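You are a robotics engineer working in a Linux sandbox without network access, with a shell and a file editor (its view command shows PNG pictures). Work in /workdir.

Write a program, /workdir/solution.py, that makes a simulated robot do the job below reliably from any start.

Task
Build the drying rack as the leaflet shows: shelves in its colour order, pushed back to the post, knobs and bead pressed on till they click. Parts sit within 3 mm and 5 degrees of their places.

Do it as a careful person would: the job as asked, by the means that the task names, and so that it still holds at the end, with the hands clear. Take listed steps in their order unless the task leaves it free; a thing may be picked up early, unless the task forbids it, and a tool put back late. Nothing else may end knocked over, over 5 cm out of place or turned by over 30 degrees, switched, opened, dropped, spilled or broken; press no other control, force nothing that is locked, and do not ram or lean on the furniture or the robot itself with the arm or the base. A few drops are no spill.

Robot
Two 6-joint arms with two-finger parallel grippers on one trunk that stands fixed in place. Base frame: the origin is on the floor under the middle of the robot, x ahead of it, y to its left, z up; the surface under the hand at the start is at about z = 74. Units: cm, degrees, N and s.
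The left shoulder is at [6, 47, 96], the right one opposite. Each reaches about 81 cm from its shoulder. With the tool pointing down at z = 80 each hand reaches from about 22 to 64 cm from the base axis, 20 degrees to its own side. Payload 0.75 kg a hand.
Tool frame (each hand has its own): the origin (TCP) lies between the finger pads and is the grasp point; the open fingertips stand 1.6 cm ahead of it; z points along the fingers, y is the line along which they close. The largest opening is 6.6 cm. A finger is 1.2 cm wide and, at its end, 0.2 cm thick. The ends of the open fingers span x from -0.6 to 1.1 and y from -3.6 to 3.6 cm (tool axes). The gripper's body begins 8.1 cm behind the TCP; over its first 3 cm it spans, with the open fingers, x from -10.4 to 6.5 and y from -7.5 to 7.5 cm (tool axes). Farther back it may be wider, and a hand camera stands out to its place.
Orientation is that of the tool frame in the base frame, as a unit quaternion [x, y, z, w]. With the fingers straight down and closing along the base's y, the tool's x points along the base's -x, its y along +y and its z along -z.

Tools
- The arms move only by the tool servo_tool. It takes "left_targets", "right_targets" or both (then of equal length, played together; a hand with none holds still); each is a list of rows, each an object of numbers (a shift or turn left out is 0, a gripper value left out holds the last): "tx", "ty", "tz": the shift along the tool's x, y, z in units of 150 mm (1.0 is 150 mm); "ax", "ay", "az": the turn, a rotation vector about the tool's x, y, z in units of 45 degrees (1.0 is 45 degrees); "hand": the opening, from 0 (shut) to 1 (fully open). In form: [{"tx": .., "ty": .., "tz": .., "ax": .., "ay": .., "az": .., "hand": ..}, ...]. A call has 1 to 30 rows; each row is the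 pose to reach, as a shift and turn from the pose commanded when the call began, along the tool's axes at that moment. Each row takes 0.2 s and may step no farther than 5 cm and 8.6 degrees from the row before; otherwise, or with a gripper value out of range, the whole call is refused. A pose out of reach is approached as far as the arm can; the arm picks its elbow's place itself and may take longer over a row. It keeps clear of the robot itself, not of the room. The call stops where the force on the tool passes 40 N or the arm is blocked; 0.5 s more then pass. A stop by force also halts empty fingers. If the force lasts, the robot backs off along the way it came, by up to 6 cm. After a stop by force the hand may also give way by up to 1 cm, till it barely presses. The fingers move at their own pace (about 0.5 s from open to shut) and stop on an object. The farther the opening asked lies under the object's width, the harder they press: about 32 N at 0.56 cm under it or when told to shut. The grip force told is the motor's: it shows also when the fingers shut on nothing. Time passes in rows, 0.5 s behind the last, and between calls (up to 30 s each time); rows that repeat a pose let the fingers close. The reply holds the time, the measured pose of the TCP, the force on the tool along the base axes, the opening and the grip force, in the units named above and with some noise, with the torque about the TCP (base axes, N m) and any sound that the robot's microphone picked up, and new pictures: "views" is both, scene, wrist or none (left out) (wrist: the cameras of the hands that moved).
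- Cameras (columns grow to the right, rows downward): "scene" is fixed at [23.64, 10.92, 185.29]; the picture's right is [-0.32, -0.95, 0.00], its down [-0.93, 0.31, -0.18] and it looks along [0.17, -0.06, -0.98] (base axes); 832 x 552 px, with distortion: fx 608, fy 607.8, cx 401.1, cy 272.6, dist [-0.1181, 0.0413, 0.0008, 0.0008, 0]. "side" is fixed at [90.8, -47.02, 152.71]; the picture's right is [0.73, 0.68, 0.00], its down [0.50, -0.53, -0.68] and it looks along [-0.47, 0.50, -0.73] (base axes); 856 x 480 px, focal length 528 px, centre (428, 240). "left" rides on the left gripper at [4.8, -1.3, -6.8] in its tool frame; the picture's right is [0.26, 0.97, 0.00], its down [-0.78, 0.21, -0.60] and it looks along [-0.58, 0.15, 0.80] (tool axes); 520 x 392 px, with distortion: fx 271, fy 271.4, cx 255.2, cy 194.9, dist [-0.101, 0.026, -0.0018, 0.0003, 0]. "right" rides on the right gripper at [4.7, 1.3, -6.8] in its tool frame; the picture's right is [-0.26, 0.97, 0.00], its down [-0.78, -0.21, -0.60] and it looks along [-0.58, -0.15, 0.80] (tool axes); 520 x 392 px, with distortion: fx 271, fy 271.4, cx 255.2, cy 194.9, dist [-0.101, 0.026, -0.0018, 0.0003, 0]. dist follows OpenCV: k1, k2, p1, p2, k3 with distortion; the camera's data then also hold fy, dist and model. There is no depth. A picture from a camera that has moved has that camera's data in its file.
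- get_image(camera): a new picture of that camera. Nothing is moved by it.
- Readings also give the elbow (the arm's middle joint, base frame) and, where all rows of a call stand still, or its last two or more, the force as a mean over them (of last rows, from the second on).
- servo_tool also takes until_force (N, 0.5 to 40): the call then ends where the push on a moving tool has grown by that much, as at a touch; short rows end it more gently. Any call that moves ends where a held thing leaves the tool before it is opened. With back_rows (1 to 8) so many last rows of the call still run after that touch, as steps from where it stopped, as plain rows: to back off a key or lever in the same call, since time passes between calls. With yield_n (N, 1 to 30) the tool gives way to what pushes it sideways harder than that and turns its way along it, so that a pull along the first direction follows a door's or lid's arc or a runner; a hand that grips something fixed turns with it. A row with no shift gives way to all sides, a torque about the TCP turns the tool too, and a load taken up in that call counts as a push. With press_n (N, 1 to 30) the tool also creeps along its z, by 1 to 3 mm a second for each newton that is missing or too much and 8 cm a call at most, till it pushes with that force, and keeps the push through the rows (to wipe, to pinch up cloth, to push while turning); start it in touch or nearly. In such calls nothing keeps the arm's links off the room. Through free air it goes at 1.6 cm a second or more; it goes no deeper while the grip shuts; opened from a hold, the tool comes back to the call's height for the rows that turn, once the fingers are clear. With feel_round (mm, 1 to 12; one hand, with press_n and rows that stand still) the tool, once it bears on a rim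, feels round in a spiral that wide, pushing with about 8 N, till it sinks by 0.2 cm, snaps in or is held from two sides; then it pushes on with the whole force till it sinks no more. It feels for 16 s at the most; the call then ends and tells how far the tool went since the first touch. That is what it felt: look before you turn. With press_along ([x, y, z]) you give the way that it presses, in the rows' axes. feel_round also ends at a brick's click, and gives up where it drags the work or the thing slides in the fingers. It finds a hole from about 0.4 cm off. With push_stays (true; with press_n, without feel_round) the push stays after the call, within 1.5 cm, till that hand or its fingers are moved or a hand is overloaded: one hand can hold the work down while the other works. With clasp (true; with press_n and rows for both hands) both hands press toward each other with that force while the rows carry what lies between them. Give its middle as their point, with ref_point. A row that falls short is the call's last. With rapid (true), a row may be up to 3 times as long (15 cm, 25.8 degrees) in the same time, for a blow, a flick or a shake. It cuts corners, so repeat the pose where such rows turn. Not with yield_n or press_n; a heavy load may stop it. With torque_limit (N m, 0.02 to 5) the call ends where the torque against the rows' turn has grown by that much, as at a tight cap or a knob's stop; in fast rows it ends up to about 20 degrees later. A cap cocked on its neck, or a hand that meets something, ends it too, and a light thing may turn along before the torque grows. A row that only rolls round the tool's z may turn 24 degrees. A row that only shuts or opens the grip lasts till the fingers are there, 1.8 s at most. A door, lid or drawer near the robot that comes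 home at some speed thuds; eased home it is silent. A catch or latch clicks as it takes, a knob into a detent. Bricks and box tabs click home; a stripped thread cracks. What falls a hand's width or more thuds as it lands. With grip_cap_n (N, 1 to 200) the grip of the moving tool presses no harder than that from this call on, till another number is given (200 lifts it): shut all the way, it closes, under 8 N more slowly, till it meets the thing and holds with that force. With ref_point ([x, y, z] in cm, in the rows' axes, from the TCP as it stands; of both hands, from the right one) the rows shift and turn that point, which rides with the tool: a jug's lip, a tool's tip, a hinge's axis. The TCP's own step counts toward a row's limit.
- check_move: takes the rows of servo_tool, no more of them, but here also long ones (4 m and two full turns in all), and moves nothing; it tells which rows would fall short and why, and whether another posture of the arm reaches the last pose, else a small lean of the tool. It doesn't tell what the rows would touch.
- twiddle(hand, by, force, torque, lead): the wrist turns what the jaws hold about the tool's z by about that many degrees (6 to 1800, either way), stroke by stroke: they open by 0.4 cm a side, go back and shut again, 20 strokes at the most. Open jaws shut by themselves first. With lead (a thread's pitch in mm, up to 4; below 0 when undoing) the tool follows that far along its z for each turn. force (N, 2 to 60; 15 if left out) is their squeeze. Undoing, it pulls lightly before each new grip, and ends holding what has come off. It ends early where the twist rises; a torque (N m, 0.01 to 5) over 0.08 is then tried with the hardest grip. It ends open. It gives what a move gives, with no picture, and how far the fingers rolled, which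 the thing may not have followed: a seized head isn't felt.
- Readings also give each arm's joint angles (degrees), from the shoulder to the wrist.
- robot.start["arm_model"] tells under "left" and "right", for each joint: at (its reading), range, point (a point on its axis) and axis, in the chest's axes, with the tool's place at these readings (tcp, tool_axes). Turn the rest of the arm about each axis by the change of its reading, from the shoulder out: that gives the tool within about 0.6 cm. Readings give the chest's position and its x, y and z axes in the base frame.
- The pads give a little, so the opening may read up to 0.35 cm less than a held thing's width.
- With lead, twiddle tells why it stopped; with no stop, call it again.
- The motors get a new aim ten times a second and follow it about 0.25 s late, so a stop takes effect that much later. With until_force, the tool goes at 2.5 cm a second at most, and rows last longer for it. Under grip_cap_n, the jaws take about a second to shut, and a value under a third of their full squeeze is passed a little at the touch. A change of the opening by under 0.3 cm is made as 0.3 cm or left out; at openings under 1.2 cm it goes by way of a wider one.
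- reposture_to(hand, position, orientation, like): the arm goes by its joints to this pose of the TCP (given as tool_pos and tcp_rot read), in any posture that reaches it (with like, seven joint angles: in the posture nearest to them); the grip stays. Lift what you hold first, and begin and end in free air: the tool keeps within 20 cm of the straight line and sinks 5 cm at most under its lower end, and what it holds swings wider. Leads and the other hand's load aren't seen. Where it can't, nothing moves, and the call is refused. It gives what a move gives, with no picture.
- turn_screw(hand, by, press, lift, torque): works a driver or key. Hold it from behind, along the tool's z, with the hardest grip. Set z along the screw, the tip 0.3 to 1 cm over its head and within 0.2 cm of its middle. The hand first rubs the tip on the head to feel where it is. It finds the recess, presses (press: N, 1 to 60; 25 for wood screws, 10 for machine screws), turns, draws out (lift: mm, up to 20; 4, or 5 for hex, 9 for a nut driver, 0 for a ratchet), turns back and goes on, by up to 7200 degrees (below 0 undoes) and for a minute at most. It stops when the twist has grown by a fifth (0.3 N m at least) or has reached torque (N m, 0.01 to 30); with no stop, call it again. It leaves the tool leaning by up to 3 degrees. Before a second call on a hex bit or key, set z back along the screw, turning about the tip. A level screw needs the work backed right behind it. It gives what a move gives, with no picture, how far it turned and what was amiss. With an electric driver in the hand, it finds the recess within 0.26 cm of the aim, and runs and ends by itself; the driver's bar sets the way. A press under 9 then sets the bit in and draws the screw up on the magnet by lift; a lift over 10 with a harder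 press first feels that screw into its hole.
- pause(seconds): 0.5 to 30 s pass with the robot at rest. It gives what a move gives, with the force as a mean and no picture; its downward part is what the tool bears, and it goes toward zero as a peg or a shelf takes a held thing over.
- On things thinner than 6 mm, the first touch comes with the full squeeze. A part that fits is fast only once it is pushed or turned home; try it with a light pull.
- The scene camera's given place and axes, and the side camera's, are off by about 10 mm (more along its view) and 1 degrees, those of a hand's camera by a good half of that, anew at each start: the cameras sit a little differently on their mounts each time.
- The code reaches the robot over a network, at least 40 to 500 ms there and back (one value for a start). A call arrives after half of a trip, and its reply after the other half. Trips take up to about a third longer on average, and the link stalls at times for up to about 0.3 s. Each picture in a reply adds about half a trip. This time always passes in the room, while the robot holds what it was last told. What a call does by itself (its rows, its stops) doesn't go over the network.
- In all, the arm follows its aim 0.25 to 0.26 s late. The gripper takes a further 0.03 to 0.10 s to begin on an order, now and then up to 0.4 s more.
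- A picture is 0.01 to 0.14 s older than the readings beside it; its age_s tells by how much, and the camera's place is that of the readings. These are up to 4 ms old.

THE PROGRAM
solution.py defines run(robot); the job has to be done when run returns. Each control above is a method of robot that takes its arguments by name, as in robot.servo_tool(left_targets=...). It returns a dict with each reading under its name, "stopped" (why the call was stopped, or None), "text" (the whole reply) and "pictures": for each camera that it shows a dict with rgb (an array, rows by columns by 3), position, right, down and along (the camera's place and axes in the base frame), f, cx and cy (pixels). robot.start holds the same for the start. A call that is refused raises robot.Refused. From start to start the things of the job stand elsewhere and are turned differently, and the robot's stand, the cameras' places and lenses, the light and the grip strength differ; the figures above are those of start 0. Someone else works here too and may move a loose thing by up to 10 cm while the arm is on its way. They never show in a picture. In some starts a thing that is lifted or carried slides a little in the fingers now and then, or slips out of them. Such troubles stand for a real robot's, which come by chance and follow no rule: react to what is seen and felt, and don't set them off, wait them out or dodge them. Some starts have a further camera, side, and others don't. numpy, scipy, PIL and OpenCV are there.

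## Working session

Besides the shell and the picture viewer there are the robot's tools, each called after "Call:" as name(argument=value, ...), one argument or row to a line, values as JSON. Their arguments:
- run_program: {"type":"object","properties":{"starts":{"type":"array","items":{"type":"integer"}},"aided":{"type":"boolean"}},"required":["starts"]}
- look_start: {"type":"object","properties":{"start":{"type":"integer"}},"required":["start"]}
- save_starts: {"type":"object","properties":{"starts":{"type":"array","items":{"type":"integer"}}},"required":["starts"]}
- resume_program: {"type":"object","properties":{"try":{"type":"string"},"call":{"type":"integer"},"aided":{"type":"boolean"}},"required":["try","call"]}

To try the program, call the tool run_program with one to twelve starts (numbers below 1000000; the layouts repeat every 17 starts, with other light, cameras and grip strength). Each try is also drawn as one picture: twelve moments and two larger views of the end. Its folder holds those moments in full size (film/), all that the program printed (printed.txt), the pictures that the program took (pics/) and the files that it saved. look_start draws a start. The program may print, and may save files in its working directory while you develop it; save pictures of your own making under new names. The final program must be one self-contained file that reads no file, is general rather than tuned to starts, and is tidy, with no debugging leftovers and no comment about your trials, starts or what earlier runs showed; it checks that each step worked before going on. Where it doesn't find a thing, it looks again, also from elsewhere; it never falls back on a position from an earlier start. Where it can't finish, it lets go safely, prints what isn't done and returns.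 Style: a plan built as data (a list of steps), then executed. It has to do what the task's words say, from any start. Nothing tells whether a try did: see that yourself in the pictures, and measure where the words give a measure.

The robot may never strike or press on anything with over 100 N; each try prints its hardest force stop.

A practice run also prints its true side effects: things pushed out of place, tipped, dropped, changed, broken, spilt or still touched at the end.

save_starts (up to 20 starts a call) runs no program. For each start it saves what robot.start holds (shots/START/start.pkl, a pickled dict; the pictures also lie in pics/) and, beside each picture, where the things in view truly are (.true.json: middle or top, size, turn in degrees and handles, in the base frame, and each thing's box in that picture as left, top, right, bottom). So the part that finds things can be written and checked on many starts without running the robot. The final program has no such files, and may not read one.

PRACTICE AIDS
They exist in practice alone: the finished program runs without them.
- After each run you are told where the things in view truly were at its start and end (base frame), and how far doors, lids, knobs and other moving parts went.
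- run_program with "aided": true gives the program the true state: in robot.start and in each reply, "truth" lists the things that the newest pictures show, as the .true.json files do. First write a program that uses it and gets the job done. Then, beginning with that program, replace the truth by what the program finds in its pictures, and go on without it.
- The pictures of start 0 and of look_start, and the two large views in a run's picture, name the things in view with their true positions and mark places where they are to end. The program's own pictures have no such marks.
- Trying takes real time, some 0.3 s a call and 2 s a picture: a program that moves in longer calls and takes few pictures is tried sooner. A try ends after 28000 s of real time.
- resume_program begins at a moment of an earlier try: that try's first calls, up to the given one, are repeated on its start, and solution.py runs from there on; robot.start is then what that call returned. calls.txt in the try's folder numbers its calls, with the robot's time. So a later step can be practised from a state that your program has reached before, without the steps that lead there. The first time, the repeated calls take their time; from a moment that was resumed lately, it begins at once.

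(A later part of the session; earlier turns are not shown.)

```bash
cd /workdir; wc -l src/*.py; cat src/m_rack.py
```

```text
     9 src/_head.py
   180 src/a_geom.py
   220 src/b_shape.py
    57 src/c_hand.py
   241 src/d_view.py
   178 src/e_parts.py
   161 src/f_belief.py
   125 src/g_space.py
   225 src/h_arms.py
   137 src/i_eyes.py
   167 src/j_find.py
   438 src/k_hands.py
   244 src/l_seek.py
   820 src/m_rack.py
   116 src/n_job.py
  3318 total
# ---------------------------------------------------------- building the rack

SWAY = 0.6
SAG = 0.08
SHY = 0.09
STROKE = 1.1 * np.array([1, 1, 0.75, 0.55, 0.35, 0.16, 0])
PECK_RADII = (0.1, 0.17, 0.27, 0.12, 0.38)
WIGGLE = np.r_[np.linspace(0.08, 0.26, 14), 0.13, 0]
BASE_FRONT = (0, -BASE[1], -0.9)
PANELS = ("left panel", "right panel")
PANEL_FRONT = (0, -6.3, 0)
RAIL_FRONT = (0, -4.85, 0)
PIVOTED = spread((0.03, 0.005, 0.03), (0.1, 2, 0.1))
LOOSE = {"yoke": spread((0.7, 0.05, 0.5), (0.7, 1.5, 0.7)), "rod": spread((1.2, 0.1, 0.2), (0.7, 3, 0.7)),
         "shelf": spread((0.08, 1.0, 0.12), (1.5, 0.7, 0.7)) + hinged(RAIL_FRONT, (6, 0, 0))}
NUDGED = {"base": spread((0.03, 0.03, 0.005), (0.03, 0.03, 0.15)), "yoke": spread((0.2, 0.02, 0.02), 0.1),
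          "rod": spread((0.1, 0.04, 0.03), 0.2),
          "shelf": spread((0.03, 0.1, 0.02), (0.3, 0.1, 0.3)) + hinged(RAIL_FRONT, (0.7, 0, 0))}


@dataclass
class Gate:
    """An opening that a part's nose has to find, so far short of the seat, and where it is checked on its way on.

    The opening is made of the edges within reach of a point of the parent.
    A firm rim bears pressing; another may give way so far at a touch.
    """
    short: float
    stops: tuple
    middle: tuple
    reach: tuple
    firm: bool = False
    give: float = 0.0


@dataclass
class Seat:
    """Where a part belongs: its pose on its parent, and the way along which its nose goes in.

    The other hand's camera looks at the sights, along the sight way. If the part ends short,
    it is pushed at its tail. What slides is held up, with its nose down.
    """
    parent: str
    pose: np.ndarray
    way: np.ndarray
    nose: tuple
    tail: tuple
    gates: list
    sights: list
    sight_way: tuple
    standoff: float = 3.0
    slides: bool = False

    def before(self, short):
        """The part's pose on its parent so far short of the seat."""
        T = moved(self.pose, -self.way * short)
        if self.slides and short > 0:
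            nose = shift(*self.nose)
            T = moved(T, EZ * min(0.55, short * 0.5)) @ nose @ turn(EX, -min(6.0, short) * DEG) @ inv(nose)
        return T

    def shorts(self):
        first = self.gates[0].short
        return [0, first / 3, first / 1.5, first, first + self.standoff]


def panel_seat(side):
    x = side * SLOT_X
    return Seat("base", shift(x, SLOT_Y, 0), -EZ, (0, 0, -TENON), (0, 0, EAR_TOP),
                [Gate(TENON, (TENON - 0.5, -0.1), (x, SLOT_Y, 0), (0.8, 3.4, 0.1), True)],
                [(x, -3.8, 0), (x, 2.2, 0), (x, -6.3, 3), (x, 4.7, 3), (x, -6.3, 9), (0, -7.6, 0)], (side * 0.7, 0.7, -0.6))


def shelf_seat(level):
    z = RAILS[level]
    return Seat("base", shift(0, POST_Y - POST[0] - SHELF_HALF, z), EY, (0, SHELF_HALF, 0), (0, TONGUE_END, 0.2),
                [Gate(11.4, (10.2, 7.5, 4, 1, 0.04), (0, -6.3, z + 1), (7, 1.5, 3))],
                [(x, y, z + 1.6) for y in (-6.6, -10) for x in (-5, 5)], (0, 0.6, -0.8), 1.6, True)


def knob_seat(colour):
    peg = PEG_TOP - SHELF_HIGH
    return Seat(colour + " shelf", shift(0, PEG_Y, SHELF_HIGH + KNOB[1]), -EZ, (0, 0, -KNOB[1]), (0, -0.25, KNOB[1]),
                [Gate(peg, (peg - 0.45,), (0, PEG_Y, 1), (2, 2, 2), give=0.35)],
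                [(0, PEG_Y, PEG_TOP + 0.1), (-1.7, PEG_Y, 1), (1.7, PEG_Y, 1), (-4, -SHELF_HALF, 1), (4, -SHELF_HALF, 1)],
                (0, 0.5, -0.4), 2.2)


ROD_HIGH = EAR_HOLE - PANEL_TOP - PLATE
EARS = np.array([(x, y, EAR_TOP) for y in (-1.7, 1.7) for x in (-SLOT_X, SLOT_X)])
SEATS = {
    "left panel": panel_seat(-1),
    "right panel": panel_seat(1),
    "post": Seat("base", shift(0, POST_Y, -POST_DEPTH), -EZ, (0, 0, 0), (0, 0, POST[1]),
                 [Gate(POST_DEPTH, (POST_DEPTH - 0.45, 0.1), (0, POST_Y, 0), (1, 1, 0.1), True)],
                 [(0, POST_Y, 0), (0, POST_Y, 3), (0, POST_Y, 7)], (0, 0.7, -0.7)),
    "yoke": Seat("base", shift(0, SLOT_Y, PANEL_TOP + PLATE), -EZ, (0, 0, -PLATE), (0, 0, PLATE),
                 [Gate(EAR_TOP - PANEL_TOP, (4.3, 3.2, 0), (0, SLOT_Y, EAR_TOP), (8, 2, 3.5))],
                 [*EARS + [0, SLOT_Y, -1.5], *[(x, -3.4, EAR_TOP + 1.2) for x in (-8, 0, 8)]], (0.3, 1, -0.35)),
    "rod": Seat("yoke", frame((-SLOT_X - PLATE, 0, ROD_HIGH), EX, EZ), EX, (0, 0, ROD_LENGTH), (0, 0, -ROD_HEAD),
                [Gate(ROD_LENGTH, (14.1, 13.0, 8.5, 4.2), (-SLOT_X, 0, ROD_HIGH), (1, 2, 2)),
                 Gate(ROD_LENGTH - 2 * SLOT_X, (1.9, 0.7), (SLOT_X, 0, ROD_HIGH), (1, 2, 2))],
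                [*[(x, -0.5, ROD_HIGH) for x in (-8.6, -10, -13, 0, 4)], *EARS - EZ * PANEL_TOP, (-8, -2.6, 0), (8, -2.6, 0)],
                (0.3, 0.9, -0.3), 2.5),
    "bead": Seat("rod", shift(z=ROD_LENGTH - ROD_TIP + BEAD[1]), -EZ, (0, 0, -BEAD[1]), (0, 0, BEAD[1]),
                 [Gate(ROD_TIP, (ROD_TIP - 0.7,), (0, 0, ROD_LENGTH), (0.6, 0.6, 1.6))],
                 [(0, 0, ROD_LENGTH + z) for z in (0.3, 1.5, -3)], (0.1, 0.9, -0.3), 2.5),
}
BETWEEN_HANDS = Boxes.of((-5, 5, -12, 12, EAR_TOP + 2, 45))


class Builder(Seeker):
    """The steps of the leaflet."""

    def __init__(self, robot):
        super().__init__(robot)
        self.seats, self.colours, self.clicked, self.heavy = dict(SEATS), (), set(), set()
        self.sites, self.engaged, self.misses = None, None, {name: [] for name in KINDS}

    def take_order(self):
        """Give each shelf the seat that the leaflet shows it in."""
        self.colours = self.read_leaflet()
        for level, colour in enumerate(self.colours):
            self.seats[colour + " shelf"], self.seats[colour + " knob"] = shelf_seat(level), knob_seat(colour)

    # The base

    def base_boxes(self, places):
        return KINDS["base"].boxes.at([self.base_at(p) for p in places])

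    def base_room(self, places, without=()):
        """How clear the base is of everything else on the table at each (x, y, yaw)."""
        others = [self.boxes(n) for n in self.things() if n not in ("base", *without) and not self.belief.holder(n)]
        return self.base_boxes(places).room(Boxes.join(others))

    def in_the_way(self, *places):
        """The shelves and knobs that lie where the base is to go."""
        boxes = self.base_boxes(places)
        return [name for name in self.things() if name in COLOURED and boxes.room(self.boxes(name)).min() < 0.7]

    @staticmethod
    def base_at(place):
        return flat(place[0], place[1], TABLE + BASE[2], place[2])

    def in_rack(self, name, short=0.0):
        """The pose that a part is to have on the base."""
        return np.eye(4) if name == "base" else self.in_rack(self.seats[name].parent) @ self.seats[name].before(short)

    def effort(self, place, names, limit):
        """How hard it is to fit some parts to a base at this place, reckoned up to a limit."""
        total, base, order, away = 0.0, self.base_at(place), list(self.seats), self.in_the_way(place)
        for name in names:
            if total >= limit:
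                break
            done = ["base"] + order[:order.index(name)]
            rack = [KINDS[other].boxes.at(base @ self.in_rack(other)) for other in done]
            path = [base @ self.in_rack(name, d) for d in self.seats[name].shorts()[::2]]
            putting = taking = self.options(name, path, more=rack, without=done + away)
            if putting and name not in away:
                taking = self.options(name, lifted(self.belief.pose(name)), more=rack, without=done + away)
            ways = [taking[key][0] + putting[key][0] for key in taking if key in putting]
            if taking and name not in SOCKETS:
                ways.append(AWKWARD + sum(min(cost for cost, _ in found.values()) for found in (taking, putting)))
            total += min(ways, default=AWKWARD * (4 if putting else 8)) * (2 if name == "post" else 1)
        return total

    def push_effort(self, place):
        """How hard it is to push the base back from a place."""
        base = self.base_at(place)
        tools = moved(pokes(base[:3, 1], OPEN)[0], apply(base, BASE_FRONT))
        lines = np.stack([moved(tools, -3.0 * base[:3, 1]), tools], 1)
        uprights = [KINDS[name].boxes.at(base @ self.in_rack(name)) for name in SOCKETS]
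        spaces = [self.space(hand, OPEN, without=["base", *SOCKETS, *COLOURED], more=uprights, alone=True) for hand in SIDE]
        return 0.5 + 0.3 * min(self.rate(space, lines).min() for space in spaces)

    def best_sites(self, heavy):
        """Where the base best stands, with its front toward the robot: while it takes its uprights, and from then on.

        Of the things that may lie in its way, those in heavy cannot be moved.
        """
        light = set(COLOURED) - heavy
        places = np.array([(x, y, FACING + a * DEG) for x in np.arange(42, 55, 1.5) for y in np.arange(-18, 18.1, 1.5)
                           for a in range(-24, 25, 8)])
        places = places[self.base_room(places, light) > 1.0]
        if not len(places):
            raise Trouble("there is no room for the base")
        x, y, yaw = places.T
        costs = ((x - 44) / 5) ** 2 + ((y - 1) / 8) ** 2 + ((yaw - FACING) / (20 * DEG)) ** 2
        least, best = np.inf, None
        for cost, last in sorted(zip(costs, places), key=lambda item: item[0])[:150]:
            cost += self.effort(last, ["yoke", "rod"] + [colour + " shelf" for colour in self.colours], least - cost)
            for nearer in (0, 4, 7, 10):
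                first = last - nearer * heading(last[2] + np.pi / 2)
                if cost < least and self.base_room([first], light)[0] > 1.0:
                    total = cost + 2.5 * len(self.in_the_way(*self.lane(first, last)))
                    total += self.push_effort(first) + 3 * max(1.8 - self.base_room([last], light)[0], 0) if nearer else 0
                    total += self.effort(first, list(SOCKETS)[::-1], least - total)
                    if total < least:
                        least, best = total, (first, last)
        trace("note", "site cost %.1f nearer %.0f %s" % (least, norm(best[0] - best[1]), self.in_the_way(*self.lane(*best))))
        return best

    @staticmethod
    def lane(first, last):
        """Places of the base that cover its way from one site to the other, and the fingers that push it."""
        return [first, last] + ([first + 3 * unit(first - last)] if norm(first - last) else [])

    def clear_sites(self):
        """Choose where the base is to stand, and move what lies there."""
        for hold in list(self.holds.values()):
            self.put_aside(hold)
        self.sites = self.best_sites(self.heavy)
        self.reserved = self.base_boxes(self.lane(*self.sites)).columns(1.0)
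        for name in self.in_the_way(*self.lane(*self.sites)):
            self.heavy.add(name)
            self.locate(name)
            self.move_away(name)

    def base_path(self, site):
        """Poses along which the base can slide and turn to the site."""
        T = self.belief.pose("base")
        start = np.r_[T[:2, 3], site[2] + wrap(yaw_of(T) - site[2])]
        middle = np.mean([self.belief.pose(hand + " board")[1, 3] for hand in SIDE])
        nodes = [start, site] + [np.array([x, middle + dy, yaw]) for x in np.arange(39, 55, 3.0)
                                 for dy in (-1.5, 0, 1.5) for yaw in (start[2], site[2])]
        least = min(0.7, self.base_room([start])[0] - 0.1)

        def length(a, b):
            return norm((a - b) * [1, 1, 9]) + 0.5 + max(0, a[0] + b[0] - 88) * abs(a[2] - b[2])

        def between(a, b):
            count = int(norm((a - b) * [1, 1, 14]) / 1.2) + 1
            return [a + (b - a) * (k + 1) / count for k in range(count)]

        for need in (max(least, 0.7), least, least - 0.5):
            path = shortest_path([[length(a, b) for a in nodes] for b in nodes],
                                 lambda i, j: self.base_room(between(nodes[i], nodes[j])).min() >= need)
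            if path:
                return [self.base_at(p) for i, j in zip(path, path[1:]) for p in between(nodes[i], nodes[j])]
        raise Trouble("there is no room to turn the base")

    def square_base(self, within=0.9):
        """Slide the base, by one of its slots, to its first site."""
        if self.sites is None or self.base_room(self.sites).min() < 0:
            self.clear_sites()
        site = self.sites[0]
        trace("note", "site %s" % site)
        for _ in range(7):
            now = self.belief.pose("base")
            cm, angle = gap(now, self.base_at(site))
            if cm < within and angle < 4.4 * DEG * within:
                return
            path, best, within = self.base_path(site), None, 0.9
            for hand in self.free_hands(now[:3, 3]):
                space = self.space(hand, 3.0, without=["base"], alone=True)
                for grip in KINDS["base"].grips:
                    tools = np.array([now] + path) @ grip.tool
                    postures, good = line_postures(hand, np.stack([backed(tools, HOVER), tools], 1).reshape(-1, 4, 4))
                    good = np.logical_and.accumulate(good & (space.room(postures) > 0))
                    count = good.sum() // 2 - 1
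                    if count > 0:
                        worth = 10 * count / len(path) - grip.cost - 0.3 * strain(postures[good]).max()
                        if best is None or worth > best[0]:
                            best = worth, count, Hold("base", hand, grip, np.eye(4), np.eye(4))
            if best is None:
                raise Trouble("no hand can move the base")
            _, count, hold = best
            trace("note", "drag %s %d/%d cost %.2f" % (hold.hand, count, len(path), hold.grip.cost))
            self.drag(hold, path[:count])
        raise Trouble("the base did not come to its site")

    def drag(self, hold, path):
        """Slide the base along a path. It may twist in the fingers, which are set square to it again to let go."""
        hand = hold.hand
        self.make_way(hand, [T @ hold.grip.tool for T in path[::4] + path[-1:]])
        self.take(hold)
        poses = [moved(T @ inv(self.belief.local["base"]), EZ * 0.1) for T in path]
        self.arms.run(hand, self.arms.readings(hand, poses), free=False)
        self.arms.line(hand, poses[-1], free=False)
        self.belief.loosen("base", self.eyes.in_fingers("base", spread(0.3, 6)))
        self.belief.attach("base", None)
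        self.belief.assume(None, "base", path[-1], FLAT)
        self.eyes.look(hand, "base")
        self.arms.line(hand, self.belief.pose("base") @ hold.grip.tool, 0.4, free=False)
        self.let_go(hold)
        self.belief.loosen("base", spread((0.3, 0.3, 0.1), (1, 1, 3)))
        self.belief.assume(None, "base", path[-1], FLAT)
< truncated lines 305-541 >
...   for aside in pecks(PECK_RADII[len(misses) % len(PECK_RADII)]) + (0, SAG * self.is_level(hold.name)):
                trace("note", "peck %s %.1f %s mouth %s" % (hold.name, gate.short, aside, self.belief.local["mouth"][:3, 3]))
                self.aim(hold, gate, aside, cameras)
                if self.sway(hold.name) > 0.7:
                    raise Missing("base", "has been pushed away")
                inside = (all(self.advance(hold, gate, short, aside, cameras) for short in gate.stops)
                          or self.short(hold) < min(gate.stops[-1] + 1.0, gate.short - 0.6))
                if inside and (not is_small(hold.name) or self.beside(hold) < 0.35):
                    break
                if gate.firm:
                    self.feel_rim(hold, gate, cameras[-1])
                    if self.space(hold.hand, hold.grip.width, alone=True).room([self.arms.posture(hold.hand)])[0] < -0.2:
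                        raise Trouble("the %s has turned in the fingers" % hold.name)
            else:
                misses.append(self.belief.pose(cameras[-1] + " camera")[:3, 3])
                raise Trouble("the %s does not go in" % hold.name)
        if self.sway(hold.name) > 0.2:
            self.along(hold, self.short(hold) + np.linspace(0, min(self.sway(hold.name) + 0.2, 1.0), 6)[1:])
            self.sight(hold, cameras)

    def leave(self, hold, cameras, pressed=False):
        """Let go of a part in its seat, and see how it sits. Under a pressed part the seat has given way, and comes back."""
        name, seat, belief, self.engaged = hold.name, self.seats[hold.name], self.belief, None
        belief.local[name] = belief.pose(seat.parent, hold.hand) @ seat.before(0.15) if pressed else belief.local[name] @ inv(hold.put)
        self.eyes.slack[name] = LOOSE.get(name.split()[-1], spread(0.05 + 0.7 * np.abs(seat.way), 1.5))
        self.let_go(hold, seat.parent)
        belief.loosen(name, spread(0.15, 0.5))
        belief.assume(seat.parent, name, seat.pose, self.eyes.slack[name] + spread(5 * np.abs(seat.way), 0))
        self.inspect(name, cameras)

    def inspect(self, name, cameras, enough=all):
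        """See how a part sits in its seat. Of a small one it is the click that tells."""
        seat = self.seats[name]
        marks = self.marks(name)
        self.belief.loosen(name, spread(0.03 + 0.3 * np.abs(seat.way), 0.5))
        seen = [name in self.eyes.look(camera, *marks, name) for camera in cameras]
        trace("seat", name, offset(seat.pose, self.belief.local[name]))
        if not enough(seen) and not is_small(name):
            raise Missing(name)

    def guesses(self, camera, view, name):
        """A part that was left in its seat may also be anywhere along its way in."""
        found = super().guesses(camera, view, name)
        if self.placed(name) and not is_small(name):
            way, droop = self.way(name), np.cross(EZ, self.way(name)) * 6 * DEG
            for short in np.arange(0, self.seats[name].gates[0].short, 1.0):
                found += [(0.5, nudge(self.seated(name), np.r_[-way * short, droop * k]))
                          for k in ((-1, 0, 1) if self.is_level(name) else (0,))]
        return found

    def find(self, name):
        """Look for a thing. A part that is still on its way in stays with its parent, as does a small one that lies nowhere else."""
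        if not self.placed(name):
            return super().find(name)
        seat = self.seats[name]
        try:
            super().find(name)
        except Trouble:
            if not is_small(name):
                raise
            self.belief.put(name, seat.before(0.3), spread(0.2, 3), seat.parent)
        d = offset(self.seated(name), self.belief.pose(name))
        beside = norm(d[:3] if is_small(name) else np.cross(self.way(name), d[:3]))
        if (beside < 2 or seat.slides and norm(d[:2]) < 4) and norm(d[3:]) < 15 * DEG:
            self.belief.attach(name, seat.parent)
            if not self.stuck(name):
                self.belief.loosen(name, spread(beside, 0))
                self.belief.assume(seat.parent, name, seat.pose, spread(0.1 + 50 * np.abs(seat.way), 1.5))

    def lack(self, name):
        """How far a part that has been let go is short of its seat."""
        seat = self.seats[name]
        return float(seat.way @ (seat.pose - self.belief.local[name])[:3, 3])

    def push_home(self, name, within=0.25):
        """Push a part on with the fingertips until it is no more than a little short of its seat."""
        seat = self.seats[name]
        for extra in (0, 0.2, 0.5, 0.9):
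            if self.lack(name) < within:
                return
            for hold in list(self.holds.values()):
                self.put_aside(hold)
            depth = self.lack(name) - SHY * seat.slides
            hand, _ = self.touch(name, seat.tail, self.way(name), depth=depth + extra)
            self.draw_back(hand, self.way(name))
            self.belief.local[name] = moved(self.belief.local[name], seat.way * depth)
            self.inspect(name, [hand])
        if self.lack(name) > 0.28:
            raise Trouble("the %s does not go home" % name)

    def placed(self, name):
        return name in self.seats and self.belief.parent.get(name) == self.seats[name].parent

    def stuck(self, name):
        """Whether a part that has been let go is too far out to be pushed home."""
        gates = self.seats[name].gates
        return self.lack(name) > (gates[0].short - 0.4 if len(gates) == 1 else gates[-1].short - 1.2)

    def fit(self, name):
        """Take a part and put it into its seat."""
        if not any(map(self.placed, self.seats)):
            self.square_base(2.5)
        if not self.placed(name) or self.stuck(name):
            hold = self.fetch(name)
            cameras = self.bring(hold)
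            self.insert(hold, cameras)
            self.leave(hold, cameras)
        self.push_home(name)
        if not self.is_level(name):
            self.join(name)

    def join(self, name):
        """A part that cannot shift in its seat is seen as one with its parent from now on."""
        seat = self.seats[name]
        self.eyes.joined.setdefault(seat.parent, {})[name] = seat.pose
        self.belief.loosen(name, spread(0.1, 0.5))
        self.belief.assume(seat.parent, name, seat.pose, spread(0.02, 0.1))

    # Parts that click on

    def press(self, name, points, most, course=None):
        """Press a part on harder and harder until there is a click.

        Of the points that ride with the tools, the first presses and goes along the course; a second one holds against it.
        """
        arms, way, first = self.arms, self.way(name), next(iter(points))
        course = way if course is None else course
        goals = {hand: arms.tool(hand) for hand in points}
        trims = {hand: np.zeros(6) for hand in points}
        aims = {hand: self.belief.joints[hand] for hand in points}
        start, clicks, sunk = goals[first], arms.clicks, 0.0
        for newtons in np.arange(2, most + 1, 2):
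            paths = {}
            goals[first] = moved(start, course * sunk / (course @ way))
            for hand, point in points.items():
                trims[hand] += 0.6 * offset(arms.tool(hand), goals[hand])
                aim = arms.readings(hand, [nudge(goals[hand], trims[hand])], point)[0]
                aim = aim + arms.strained(hand, aim, point, way * newtons * (1 if hand == first else -1))
                paths[hand], aims[hand] = list(np.linspace(aims[hand], aim, 4)[1:]), aim
            reply = arms.play(paths, free=False)
            sunk = -way @ arms.miss(first, start, points[first])
            trace("press", self, sunk, newtons, goals)
            if arms.clicks > clicks or sunk > (2.6 if len(points) == 1 else 1.4) or any(
                    norm(reply[hand + "_contact_force"]) > 35 for hand in points):
                break
        arms.play({hand: list(np.linspace(aims[hand], self.belief.joints[hand], 7)[1:]) for hand in points}, free=False)

    def clicks_home(self, name, action):
        """Do something to a part that is not yet fast, and note whether it has clicked."""
        clicks = self.arms.clicks
        try:
            if name not in self.clicked:
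                action()
        finally:
            if self.arms.clicks > clicks:
                self.clicked.add(name)

    def fit_bead(self):
        """Press the bead onto the rod, whose head the left hand holds against it."""
        apart, way = [BETWEEN_HANDS.at(self.belief.pose("base"))], self.way("bead")

        def back_rod():
            depth = self.lack("rod") - 0.05
            points = dict([self.touch("rod", self.seats["rod"].tail, -way, ["left"], apart, depth)])
            self.belief.local["rod"] = moved(self.belief.local["rod"], self.seats["rod"].way * max(depth, 0))
            return points

        def put_on():
            hold = self.fetch("bead", ["right"], apart)
            self.aim(hold, self.seats["bead"].gates[0], (0, 0), self.bring(hold))
            backing = back_rod()
            self.insert(hold, ["right"])
            self.press("bead", {"right": self.nose(hold), **backing}, 4)
            self.leave(hold, ["right"])
            self.draw_back("left", -way)

        def press_end():
            backing = back_rod()
            _, tip = self.touch("bead", self.seats["bead"].tail, way, ["right"], apart)
            self.press("bead", {"right": tip, **backing}, 30)
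            self.draw_back("right", way)
            self.draw_back("left", -way)

        self.fit("rod")
        self.eyes.slack["rod"] = spread((0.25, 0.1, 0.2), (0.7, 3, 0.7))
        for action in (press_end,) if self.placed("bead") else (put_on, press_end):
            self.clicks_home("bead", action)
            self.inspect("rod", ["left"])
        if "bead" not in self.clicked:
            raise Missing("bead", "has not clicked")
        self.join("bead")
        self.push_home("rod", 0.15)
        self.join("yoke")

    def fit_shelf(self, level):
        self.fit(self.colours[level] + " shelf")

    def fit_knob(self, level):
        """Press a knob onto its shelf, which tips forward under it and is pushed back to the post afterwards."""
        name, shelf = self.colours[level] + " knob", self.colours[level] + " shelf"

        def put_on():
            hold = self.fetch(name)
            cameras = self.bring(hold)
            self.insert(hold, cameras)
            self.press(name, {hold.hand: self.nose(hold)}, 14)
            self.leave(hold, cameras, True)
            self.inspect(shelf, cameras)

        def press_top():
            way = self.way(name)
            hand, tip = self.touch(name, self.seats[name].tail, way)
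            self.press(name, {hand: tip}, 30, way - 0.45 * self.way(shelf))
            self.draw_back(hand, way)
            self.inspect(shelf, [hand])

        self.fit(shelf)
        if not self.placed(name):
            self.clicks_home(name, put_on)
        self.clicks_home(name, press_top)
        self.push_home(shelf)
        if name not in self.clicked:
            raise Missing(name, "has not clicked")
        self.join(name)

    # The finished rack

    def pull_back(self, name):
        """Draw a shelf that has gone too far and tips the post back to its seat; False if the fingers cannot get at it."""
        options, arms, way = self.options(name, [self.belief.pose(name)]), self.arms, self.way(name)
        if not options:
            return False
        hand, number = min(options, key=lambda key: options[key][0])
        hold = Hold(name, hand, KINDS[name].grips[number], np.eye(4), np.eye(4))
        try:
            self.pinch(hold)
        except Missing:
            return False
        back = self.lack(name) - SHY
        arms.creep(hand, moved(arms.tool(hand), way * back), FINGERTIP, 0.1, SHY)
        self.belief.local[name] = moved(self.belief.local[name], self.seats[name].way * back)
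        arms.line(hand, arms.tool(hand), free=False)
        self.withdraw(hold)
        arms.grip(hand, OPEN)
        return True

    def set_right(self, name, within, more):
        """Push or draw a part to its seat; True if it was there. The lower a shelf is, the more it tips the post by going too far."""
        seat, lack = self.seats[name], self.lack(name)
        if seat.slides and -lack > within * min((seat.pose[2, 3] + POST_DEPTH) / 10, 1) + more and self.pull_back(name):
            return False
        self.push_home(name, within + more)
        return abs(lack) < within + more

    def face_rack(self):
        """Bring a camera to either side of the rack. Tell which look on, and how far the rack's top leans forward."""
        belief, base, cameras = self.belief, self.belief.pose("base"), []
        belief.loosen("base", spread((0.3, 0.3, 0.01), (0.03, 0.03, 1)))
        for detail, names, cm in (("foot", ["base"], 0.002), ("top", [*PANELS, "yoke"], 0.03)):
            self.eyes.mind(detail, "base", {name: self.in_rack(name) for name in names}, (0, 0, 0), np.inf, cm)
        belief.loosen("top", hinged(PANEL_FRONT, (1.2, 0.8, 0.3)))
        for hand, side in SIDE.items():
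            sights = [(-side * x, y, z) for x, y, z in ((1.7, -11, 2), (1.7, -11, 12), (7.5, -1, 18), (5, -6, 6))]
            if self.watch(hand, apply(base, sights), 22, base[:3, :3] @ (side, 0.7, -0.5)) and self.eyes.look(hand, "foot", "top"):
                cameras.append(hand)
        if not cameras:
            raise Missing("base")
        trace("note", "lean %.2f" % -apply(belief.local["top"], EZ * EAR_HOLE)[1])
        return cameras, -apply(belief.local["top"], EZ * EAR_HOLE)[1]

    def straighten(self):
        """Press the rack's top down again, by the yoke, where a knob's pressing has levered it up."""
        seat, way = self.seats["yoke"], self.way("yoke")
        self.belief.put("yoke", self.belief.local["top"] @ seat.pose, spread(0.1, 1), "base")
        try:
            hand, tip = self.touch("yoke", (0, -1.7, PLATE), way)
            self.press("yoke", {hand: tip}, 10)
            self.draw_back(hand, way)
        finally:
            self.belief.put("yoke", seat.pose, spread(0.05, 0.2), "base")

    def check(self, level):
        """Look the rack over, and set right what has shifted. Shelves that were found right before are given more leeway."""
        *older, newest = [colour + " shelf" for colour in self.colours[:level + 1]]
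        names = *older, newest, "rod"
        for name in (*older, newest):
            self.fit(name)
        for within in (0.17, 0.19, 0.21, 0.22, 0.23):
            cameras, lean = self.face_rack()
            if lean > 0.24:
                self.straighten()
                continue
            for name in names:
                self.inspect(name, cameras, any)
            if all([self.set_right(name, within, 0.06 * (name in older)) for name in names]):
                return
        raise Trouble("parts do not stay in their places")
```

```bash
cd /workdir; cat src/e_parts.py
```

```text
# ------------------------------------------------------------------ the kit
# The rack's frame is that of its base: x to the right, y to the back, z up from the base's top.

TABLE = 74.0
BOARD, BOARD_HALF = 0.6, (15.0, 16.5)
BASE = (8.8, 7.6, 2.0)
SLOT_X, SLOT_Y, POST_Y = 6.1, -0.8, 5.63
TENON, PANEL_TOP, EAR_HOLE, EAR_TOP = 1.6, 15.0, 18.2, 19.9
PLATE = 0.43
RAILS = [1.28 + 3.5 * level for level in range(4)]
POST = (0.595, 15.0)
POST_DEPTH = 1.8
ROD_HEAD, ROD_LENGTH, ROD_TIP = 1.7, 14.7, 1.0
SHELF_HALF, SHELF_HIGH, TONGUE_END, PEG_Y, PEG_TOP = 5.75, 0.82, -10.32, -8.84, 1.77
KNOB = (1.05, 0.9)
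BEAD = (1.1, 1.0)


@dataclass
class Grip:
    """The tool's pose in a thing's frame, the width between the fingers, and how much it is disliked."""
    tool: np.ndarray
    width: float
    cost: float


@dataclass
class Kind:
    """What is known of a sort of thing: turns are the ways in which it is like itself, rests those in which it can lie."""
    shape: Shape
    boxes: Boxes
    grips: list = ()
    turns: list = (np.eye(4),)
    rests: list = (np.eye(4),)


def grips(point, across, way, width, tilts, cost=0.0, flips=(1, -1)):
    """Pinches whose fingertips reach a point along a way, tilted about the line between them."""
    found = []
    for tilt in tilts:
        tip = np.array(point, float) - np.multiply(way, 0.49 * abs(math.sin(tilt * DEG)))
        for flip in flips:
            tool = frame(tip, rot(np.multiply(across, tilt * DEG)) @ way, np.multiply(across, flip))
            found.append(Grip(tool @ shift(-0.38, 0, -TIP), width, cost + (tilt / 45) ** 2))
    return found


SPINS = [turn(EZ, a * DEG) for a in range(0, 360, 15)]
LYING = turn(EX, 90 * DEG)
UPSIDE_DOWN = turn(EX, np.pi)
LEANING = shift(z=1.0) @ turn(EX, 58.6 * DEG)


def base_kind():
    x, y, high = BASE
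    a, b, front, back = SLOT_X - 0.483, SLOT_X + 0.483, SLOT_Y - 3.04, SLOT_Y + 3.04
    spans = [(-x, x, -y, front, -high, 0), (-x, x, back, y, -high, 0), (-a, a, front, back, -high, 0),
             (b, x, front, back, -high, 0), (-x, -b, front, back, -high, 0)]
    shape = Shape([box(*s) for s in spans], rims=[((0, POST_Y, 0), EZ, 0.615)])
    walls = [g for side in (-1, 1)
             for g in grips((side * (b + x) / 2, SLOT_Y, -0.85), EX, -EZ, x - b, range(-45, 46, 15))]
    return Kind(shape, Boxes.of((-x, x, -y, y, -high, 0)), walls, rests=[shift(z=high)])


def panel_kind(inward):
    """A side panel whose rails lie toward +x (inward 1) or -x."""
    t, face = PLATE, inward * (PLATE + 0.8)
    ear = Solid([(a * (t - c), b * (1.6 - c), z) for a in (-1, 1) for b in (-1, 1)
                 for c, z in ((0, PANEL_TOP), (0, EAR_TOP - 0.2), (0.18, EAR_TOP))])
    rails = [Solid([(x, y, top - down) for x in (inward * t, face)
                    for y, down in ((-5.5, 0.7), (-5.5, 0.3), (-4.85, 0), (5.5, 0), (5.5, 0.7))]) for top in RAILS]
    plate, tenon = (-t, t, -5.5, 5.5, 0, PANEL_TOP), (-t, t, -2.98, 2.98, -TENON, 0)
    foot = Solid([(a * (t - c), b * (2.98 - c), z) for a in (-1, 1) for b in (-1, 1)
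                  for c, z in ((0, 0), (0, 0.2 - TENON), (0.18, -TENON))])
    shape = Shape([box(*plate), foot, ear] + rails, rims=[((x, 0, EAR_HOLE), EX, 0.58) for x in (-t, t)])
    boxes = Boxes.of(plate, tenon, (-t, t, -1.6, 1.6, PANEL_TOP, EAR_TOP),
                     *[(inward * t, face, -5.5, 5.5, top - 0.7, top) for top in RAILS])
    pinches = grips((0, 0, EAR_HOLE - 1.9), EX, -EZ, 2 * t, range(-50, 51, 10))
    for grip in pinches:
        foot_in_view = -0.1 < grip.tool[2, 0] < 0.4
        grip.cost += 0.0 if foot_in_view else 0.8
    return Kind(shape, boxes, pinches, rests=[shift(z=t) @ turn(EY, -inward * 90 * DEG)])


def post_kind():
    r, length = POST
    pinches = [g for deep, cost in ((2.4, 0.0), (1.2, 0.5))
               for g in grips((0, 0, length - deep), EX, -EZ, 2 * r, range(0, 57, 8), cost)]
    return Kind(Shape([drum(r, 0, length, bevel=0.1)]), Boxes.of((-r, r, -r, r, 0, length)), pinches, SPINS,
                [shift(z=r) @ LYING])


def yoke_kind():
    a, b, h = SLOT_X - 0.5, SLOT_X + 0.5, PLATE
    spans = [(-8, 8, -2.6, -1.64, -h, h), (-8, 8, 1.64, 2.6, -h, h), (-a, a, -1.64, 1.64, -h, h),
             (b, 8, -1.64, 1.64, -h, h), (-8, -b, -1.64, 1.64, -h, h)]
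    pinches = [g for x in (0, 4) for deep, cost in ((0.25, 0.0), (-0.14, 0.8))
               for g in grips((x, 0, -h - deep), EY, -EZ, 5.2, range(-40, 41, 10), cost + 0.2 * x)]
    return Kind(Shape([box(*s) for s in spans]), Boxes.of((-8, 8, -2.6, 2.6, -h, h)), pinches,
                [np.eye(4), turn(EZ, np.pi), UPSIDE_DOWN, turn(EY, np.pi)], [shift(z=h)])


def rod_kind():
    """The rod lies along z, with the underside of its head at the origin."""
    shape = Shape([drum(1.095, -ROD_HEAD, 0, bevel=0.2), drum(0.495, 0, ROD_LENGTH - ROD_TIP),
                   drum(0.376, ROD_LENGTH - ROD_TIP, ROD_LENGTH, bevel=0.1)])
    boxes = Boxes.of((-1, 1, -1, 1, -ROD_HEAD, 0), (-0.47, 0.47, -0.47, 0.47, 0, ROD_LENGTH))
    return Kind(shape, boxes, grips((0, -0.7, -0.85), EX, -EY, 2.11, range(-50, 11, 10), flips=(1,)), SPINS,
                [shift(z=1.1) @ turn(EX, 92.5 * DEG)])


def shelf_kind():
    w, l, h = 5.555, SHELF_HALF, SHELF_HIGH
    inner = l - 0.94
    back = Solid([(a * (w - dx), l - dy, z) for a in (-1, 1) for z in (0, h)
                  for dx, dy in ((0, 0.94), (0, 0.475), (0.41, 0))])
    outline = [(1.69, -l)] + [(0.94 + 0.75 * math.cos(a), TONGUE_END + 0.75 - 0.75 * math.sin(a))
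                              for a in np.arange(4) * np.pi / 6]
    solids = [box(-w, w, -l, -inner, 0, h), back, box(-w, 0.97 - w, -inner, inner, 0, h),
              box(w - 0.97, w, -inner, inner, 0, h), drum(0.39, h, PEG_TOP, 0, PEG_Y),
              Solid([(a * x, y, z) for x, y in outline for a in (-1, 1) for z in (0, h)])]
    solids += [box(k * 1.71 - 0.54, k * 1.71 + 0.54, -inner, inner, 0, 0.33) for k in range(-2, 3)]
    boxes = Boxes.of((-w, w, -l, l, 0, h), (-1.69, 1.69, TONGUE_END, -l, 0, h),
                     (-0.39, 0.39, PEG_Y - 0.39, PEG_Y + 0.39, h, PEG_TOP))
    pinches = [g for y, cost in ((-8.8, 0.0), (-7.5, 0.1))
               for g in grips((0, y, 0.12), EX, -EZ, 3.38, (-16, -8, 0, 4, 8, 12, 16, 24, 32), cost)]
    return Kind(Shape(solids), boxes, pinches)


def knob_kind():
    """The knob stands along z with its hole below."""
    r, h = KNOB
    pinches = (grips((0, 0, 0.4 - h), EX, -EZ, 2 * r, (0, 10, 20, 30, 40, 48))
               + grips((0, 0, h - 0.4), EX, EZ, 2 * r, (40, 50)))
    return Kind(Shape([drum(r, -h, h, bevel=0.2)]), Boxes.of((-r, r, -r, r, -h, h)), pinches, SPINS,
                [shift(z=h), shift(z=r) @ LYING, shift(z=h) @ UPSIDE_DOWN])


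def bead_kind():
    """The bead's hole opens toward -z."""
    r, h = BEAD
    return Kind(Shape([drum(r, -h, h, bevel=0.2)], rims=[((0, 0, -h), EZ, 0.5)]), Boxes.of((-r, r, -r, r, -h, h)),
                grips((0, -0.42, 0.1), EX, -EY, 2 * r, (-45, 0, 20, 30, 38, 45)), SPINS,
                [shift(z=r) @ LYING, shift(z=h), shift(z=h) @ UPSIDE_DOWN])


def board_kind(side):
    """A board that the kit is laid out on, with the holders of its parts."""
    (w, l), x = BOARD_HALF, -12.5 * side
    span = (-w, w, -l, l, 0, BOARD)
    holders = [(x - 1.6, x + 1.6, 5.2, 14.8, 0, 2.2)] + {
        1: [(10, 13, 5, 8, 0, 2.0), (-0.5, 0.5, 11.3, 14.9, 0, 2.0), (6.5, 7.5, 11.3, 14.9, 0, 2.0)],
        -1: [(-5.2, -4.2, 10.4, 15.2, 0, 1.5), (0.2, 1.2, 10.4, 15.2, 0, 1.5), (-12.4, -10.6, 4.8, 7.4, 0, 0.95)]}[side]
    return Kind(Shape([box(*span)]), Boxes.of(span, *holders))


def leaflet_kind():
    """The leaflet leans on its stand, with the middle of its lower edge over the origin."""
    corners = apply(LEANING, [(-21, 0, 0), (21, 0, 0), (21, 29.7, 0), (-21, 29.7, 0)])
    shape = Shape([], lines=zip(corners, np.roll(corners, 1, 0)), blank=[Solid([*corners, *corners + EY * 0.2])])
    return Kind(shape, Boxes.join([Boxes.of((-21, 21, 0, 29.7, -3, 0), margin=1.0).at(LEANING), Boxes.of((-21, 21, 9, 20, 0, 16))]))


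TINTS = {"blue": (-0.35, 0.44), "green": (-0.55, -0.5), "yellow": (0.2, -0.95), "red": (0.97, -0.08), "bead": (0.29, 0.56),
         "base": (0.28, -0.37), "rod": (0.28, -0.37), "post": (0.24, -0.35), "panel": (0.2, -0.33), "yoke": (0.03, -0.05),
         "board": (-0.03, -0.06), "table": (0.16, -0.29)}
COLOURS = ("blue", "green", "yellow", "red")
COLOURED = [colour + sort for colour in COLOURS for sort in (" shelf", " knob")]
BOARDS = ("left board", "right board")
HOLDERS = {"left panel": ("left board", shift(-12.5, 10, BOARD + TENON)), "post": ("left board", shift(11.5, 6.5, BOARD)),
           "rod": ("left board", frame((-3.32, 13.1, 2.1), EX, EZ)), "right panel": ("right board", shift(12.5, 10, BOARD + TENON)),
           "yoke": ("right board", shift(-2, 12.8, 2.03)), "bead": ("right board", frame((-11.5, 6.1, 1.7), EX, EZ))}
SOCKETS = {"left panel": TENON, "right panel": TENON, "post": 1.4}
SHELF_KIND, KNOB_KIND = shelf_kind(), knob_kind()
KINDS = {"base": base_kind(), "left panel": panel_kind(1), "right panel": panel_kind(-1), "post": post_kind(),
         "yoke": yoke_kind(), "rod": rod_kind(), "bead": bead_kind(),
         "left board": board_kind(1), "right board": board_kind(-1), "leaflet": leaflet_kind(),
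         **{c + " shelf": SHELF_KIND for c in COLOURS}, **{c + " knob": KNOB_KIND for c in COLOURS}}
```

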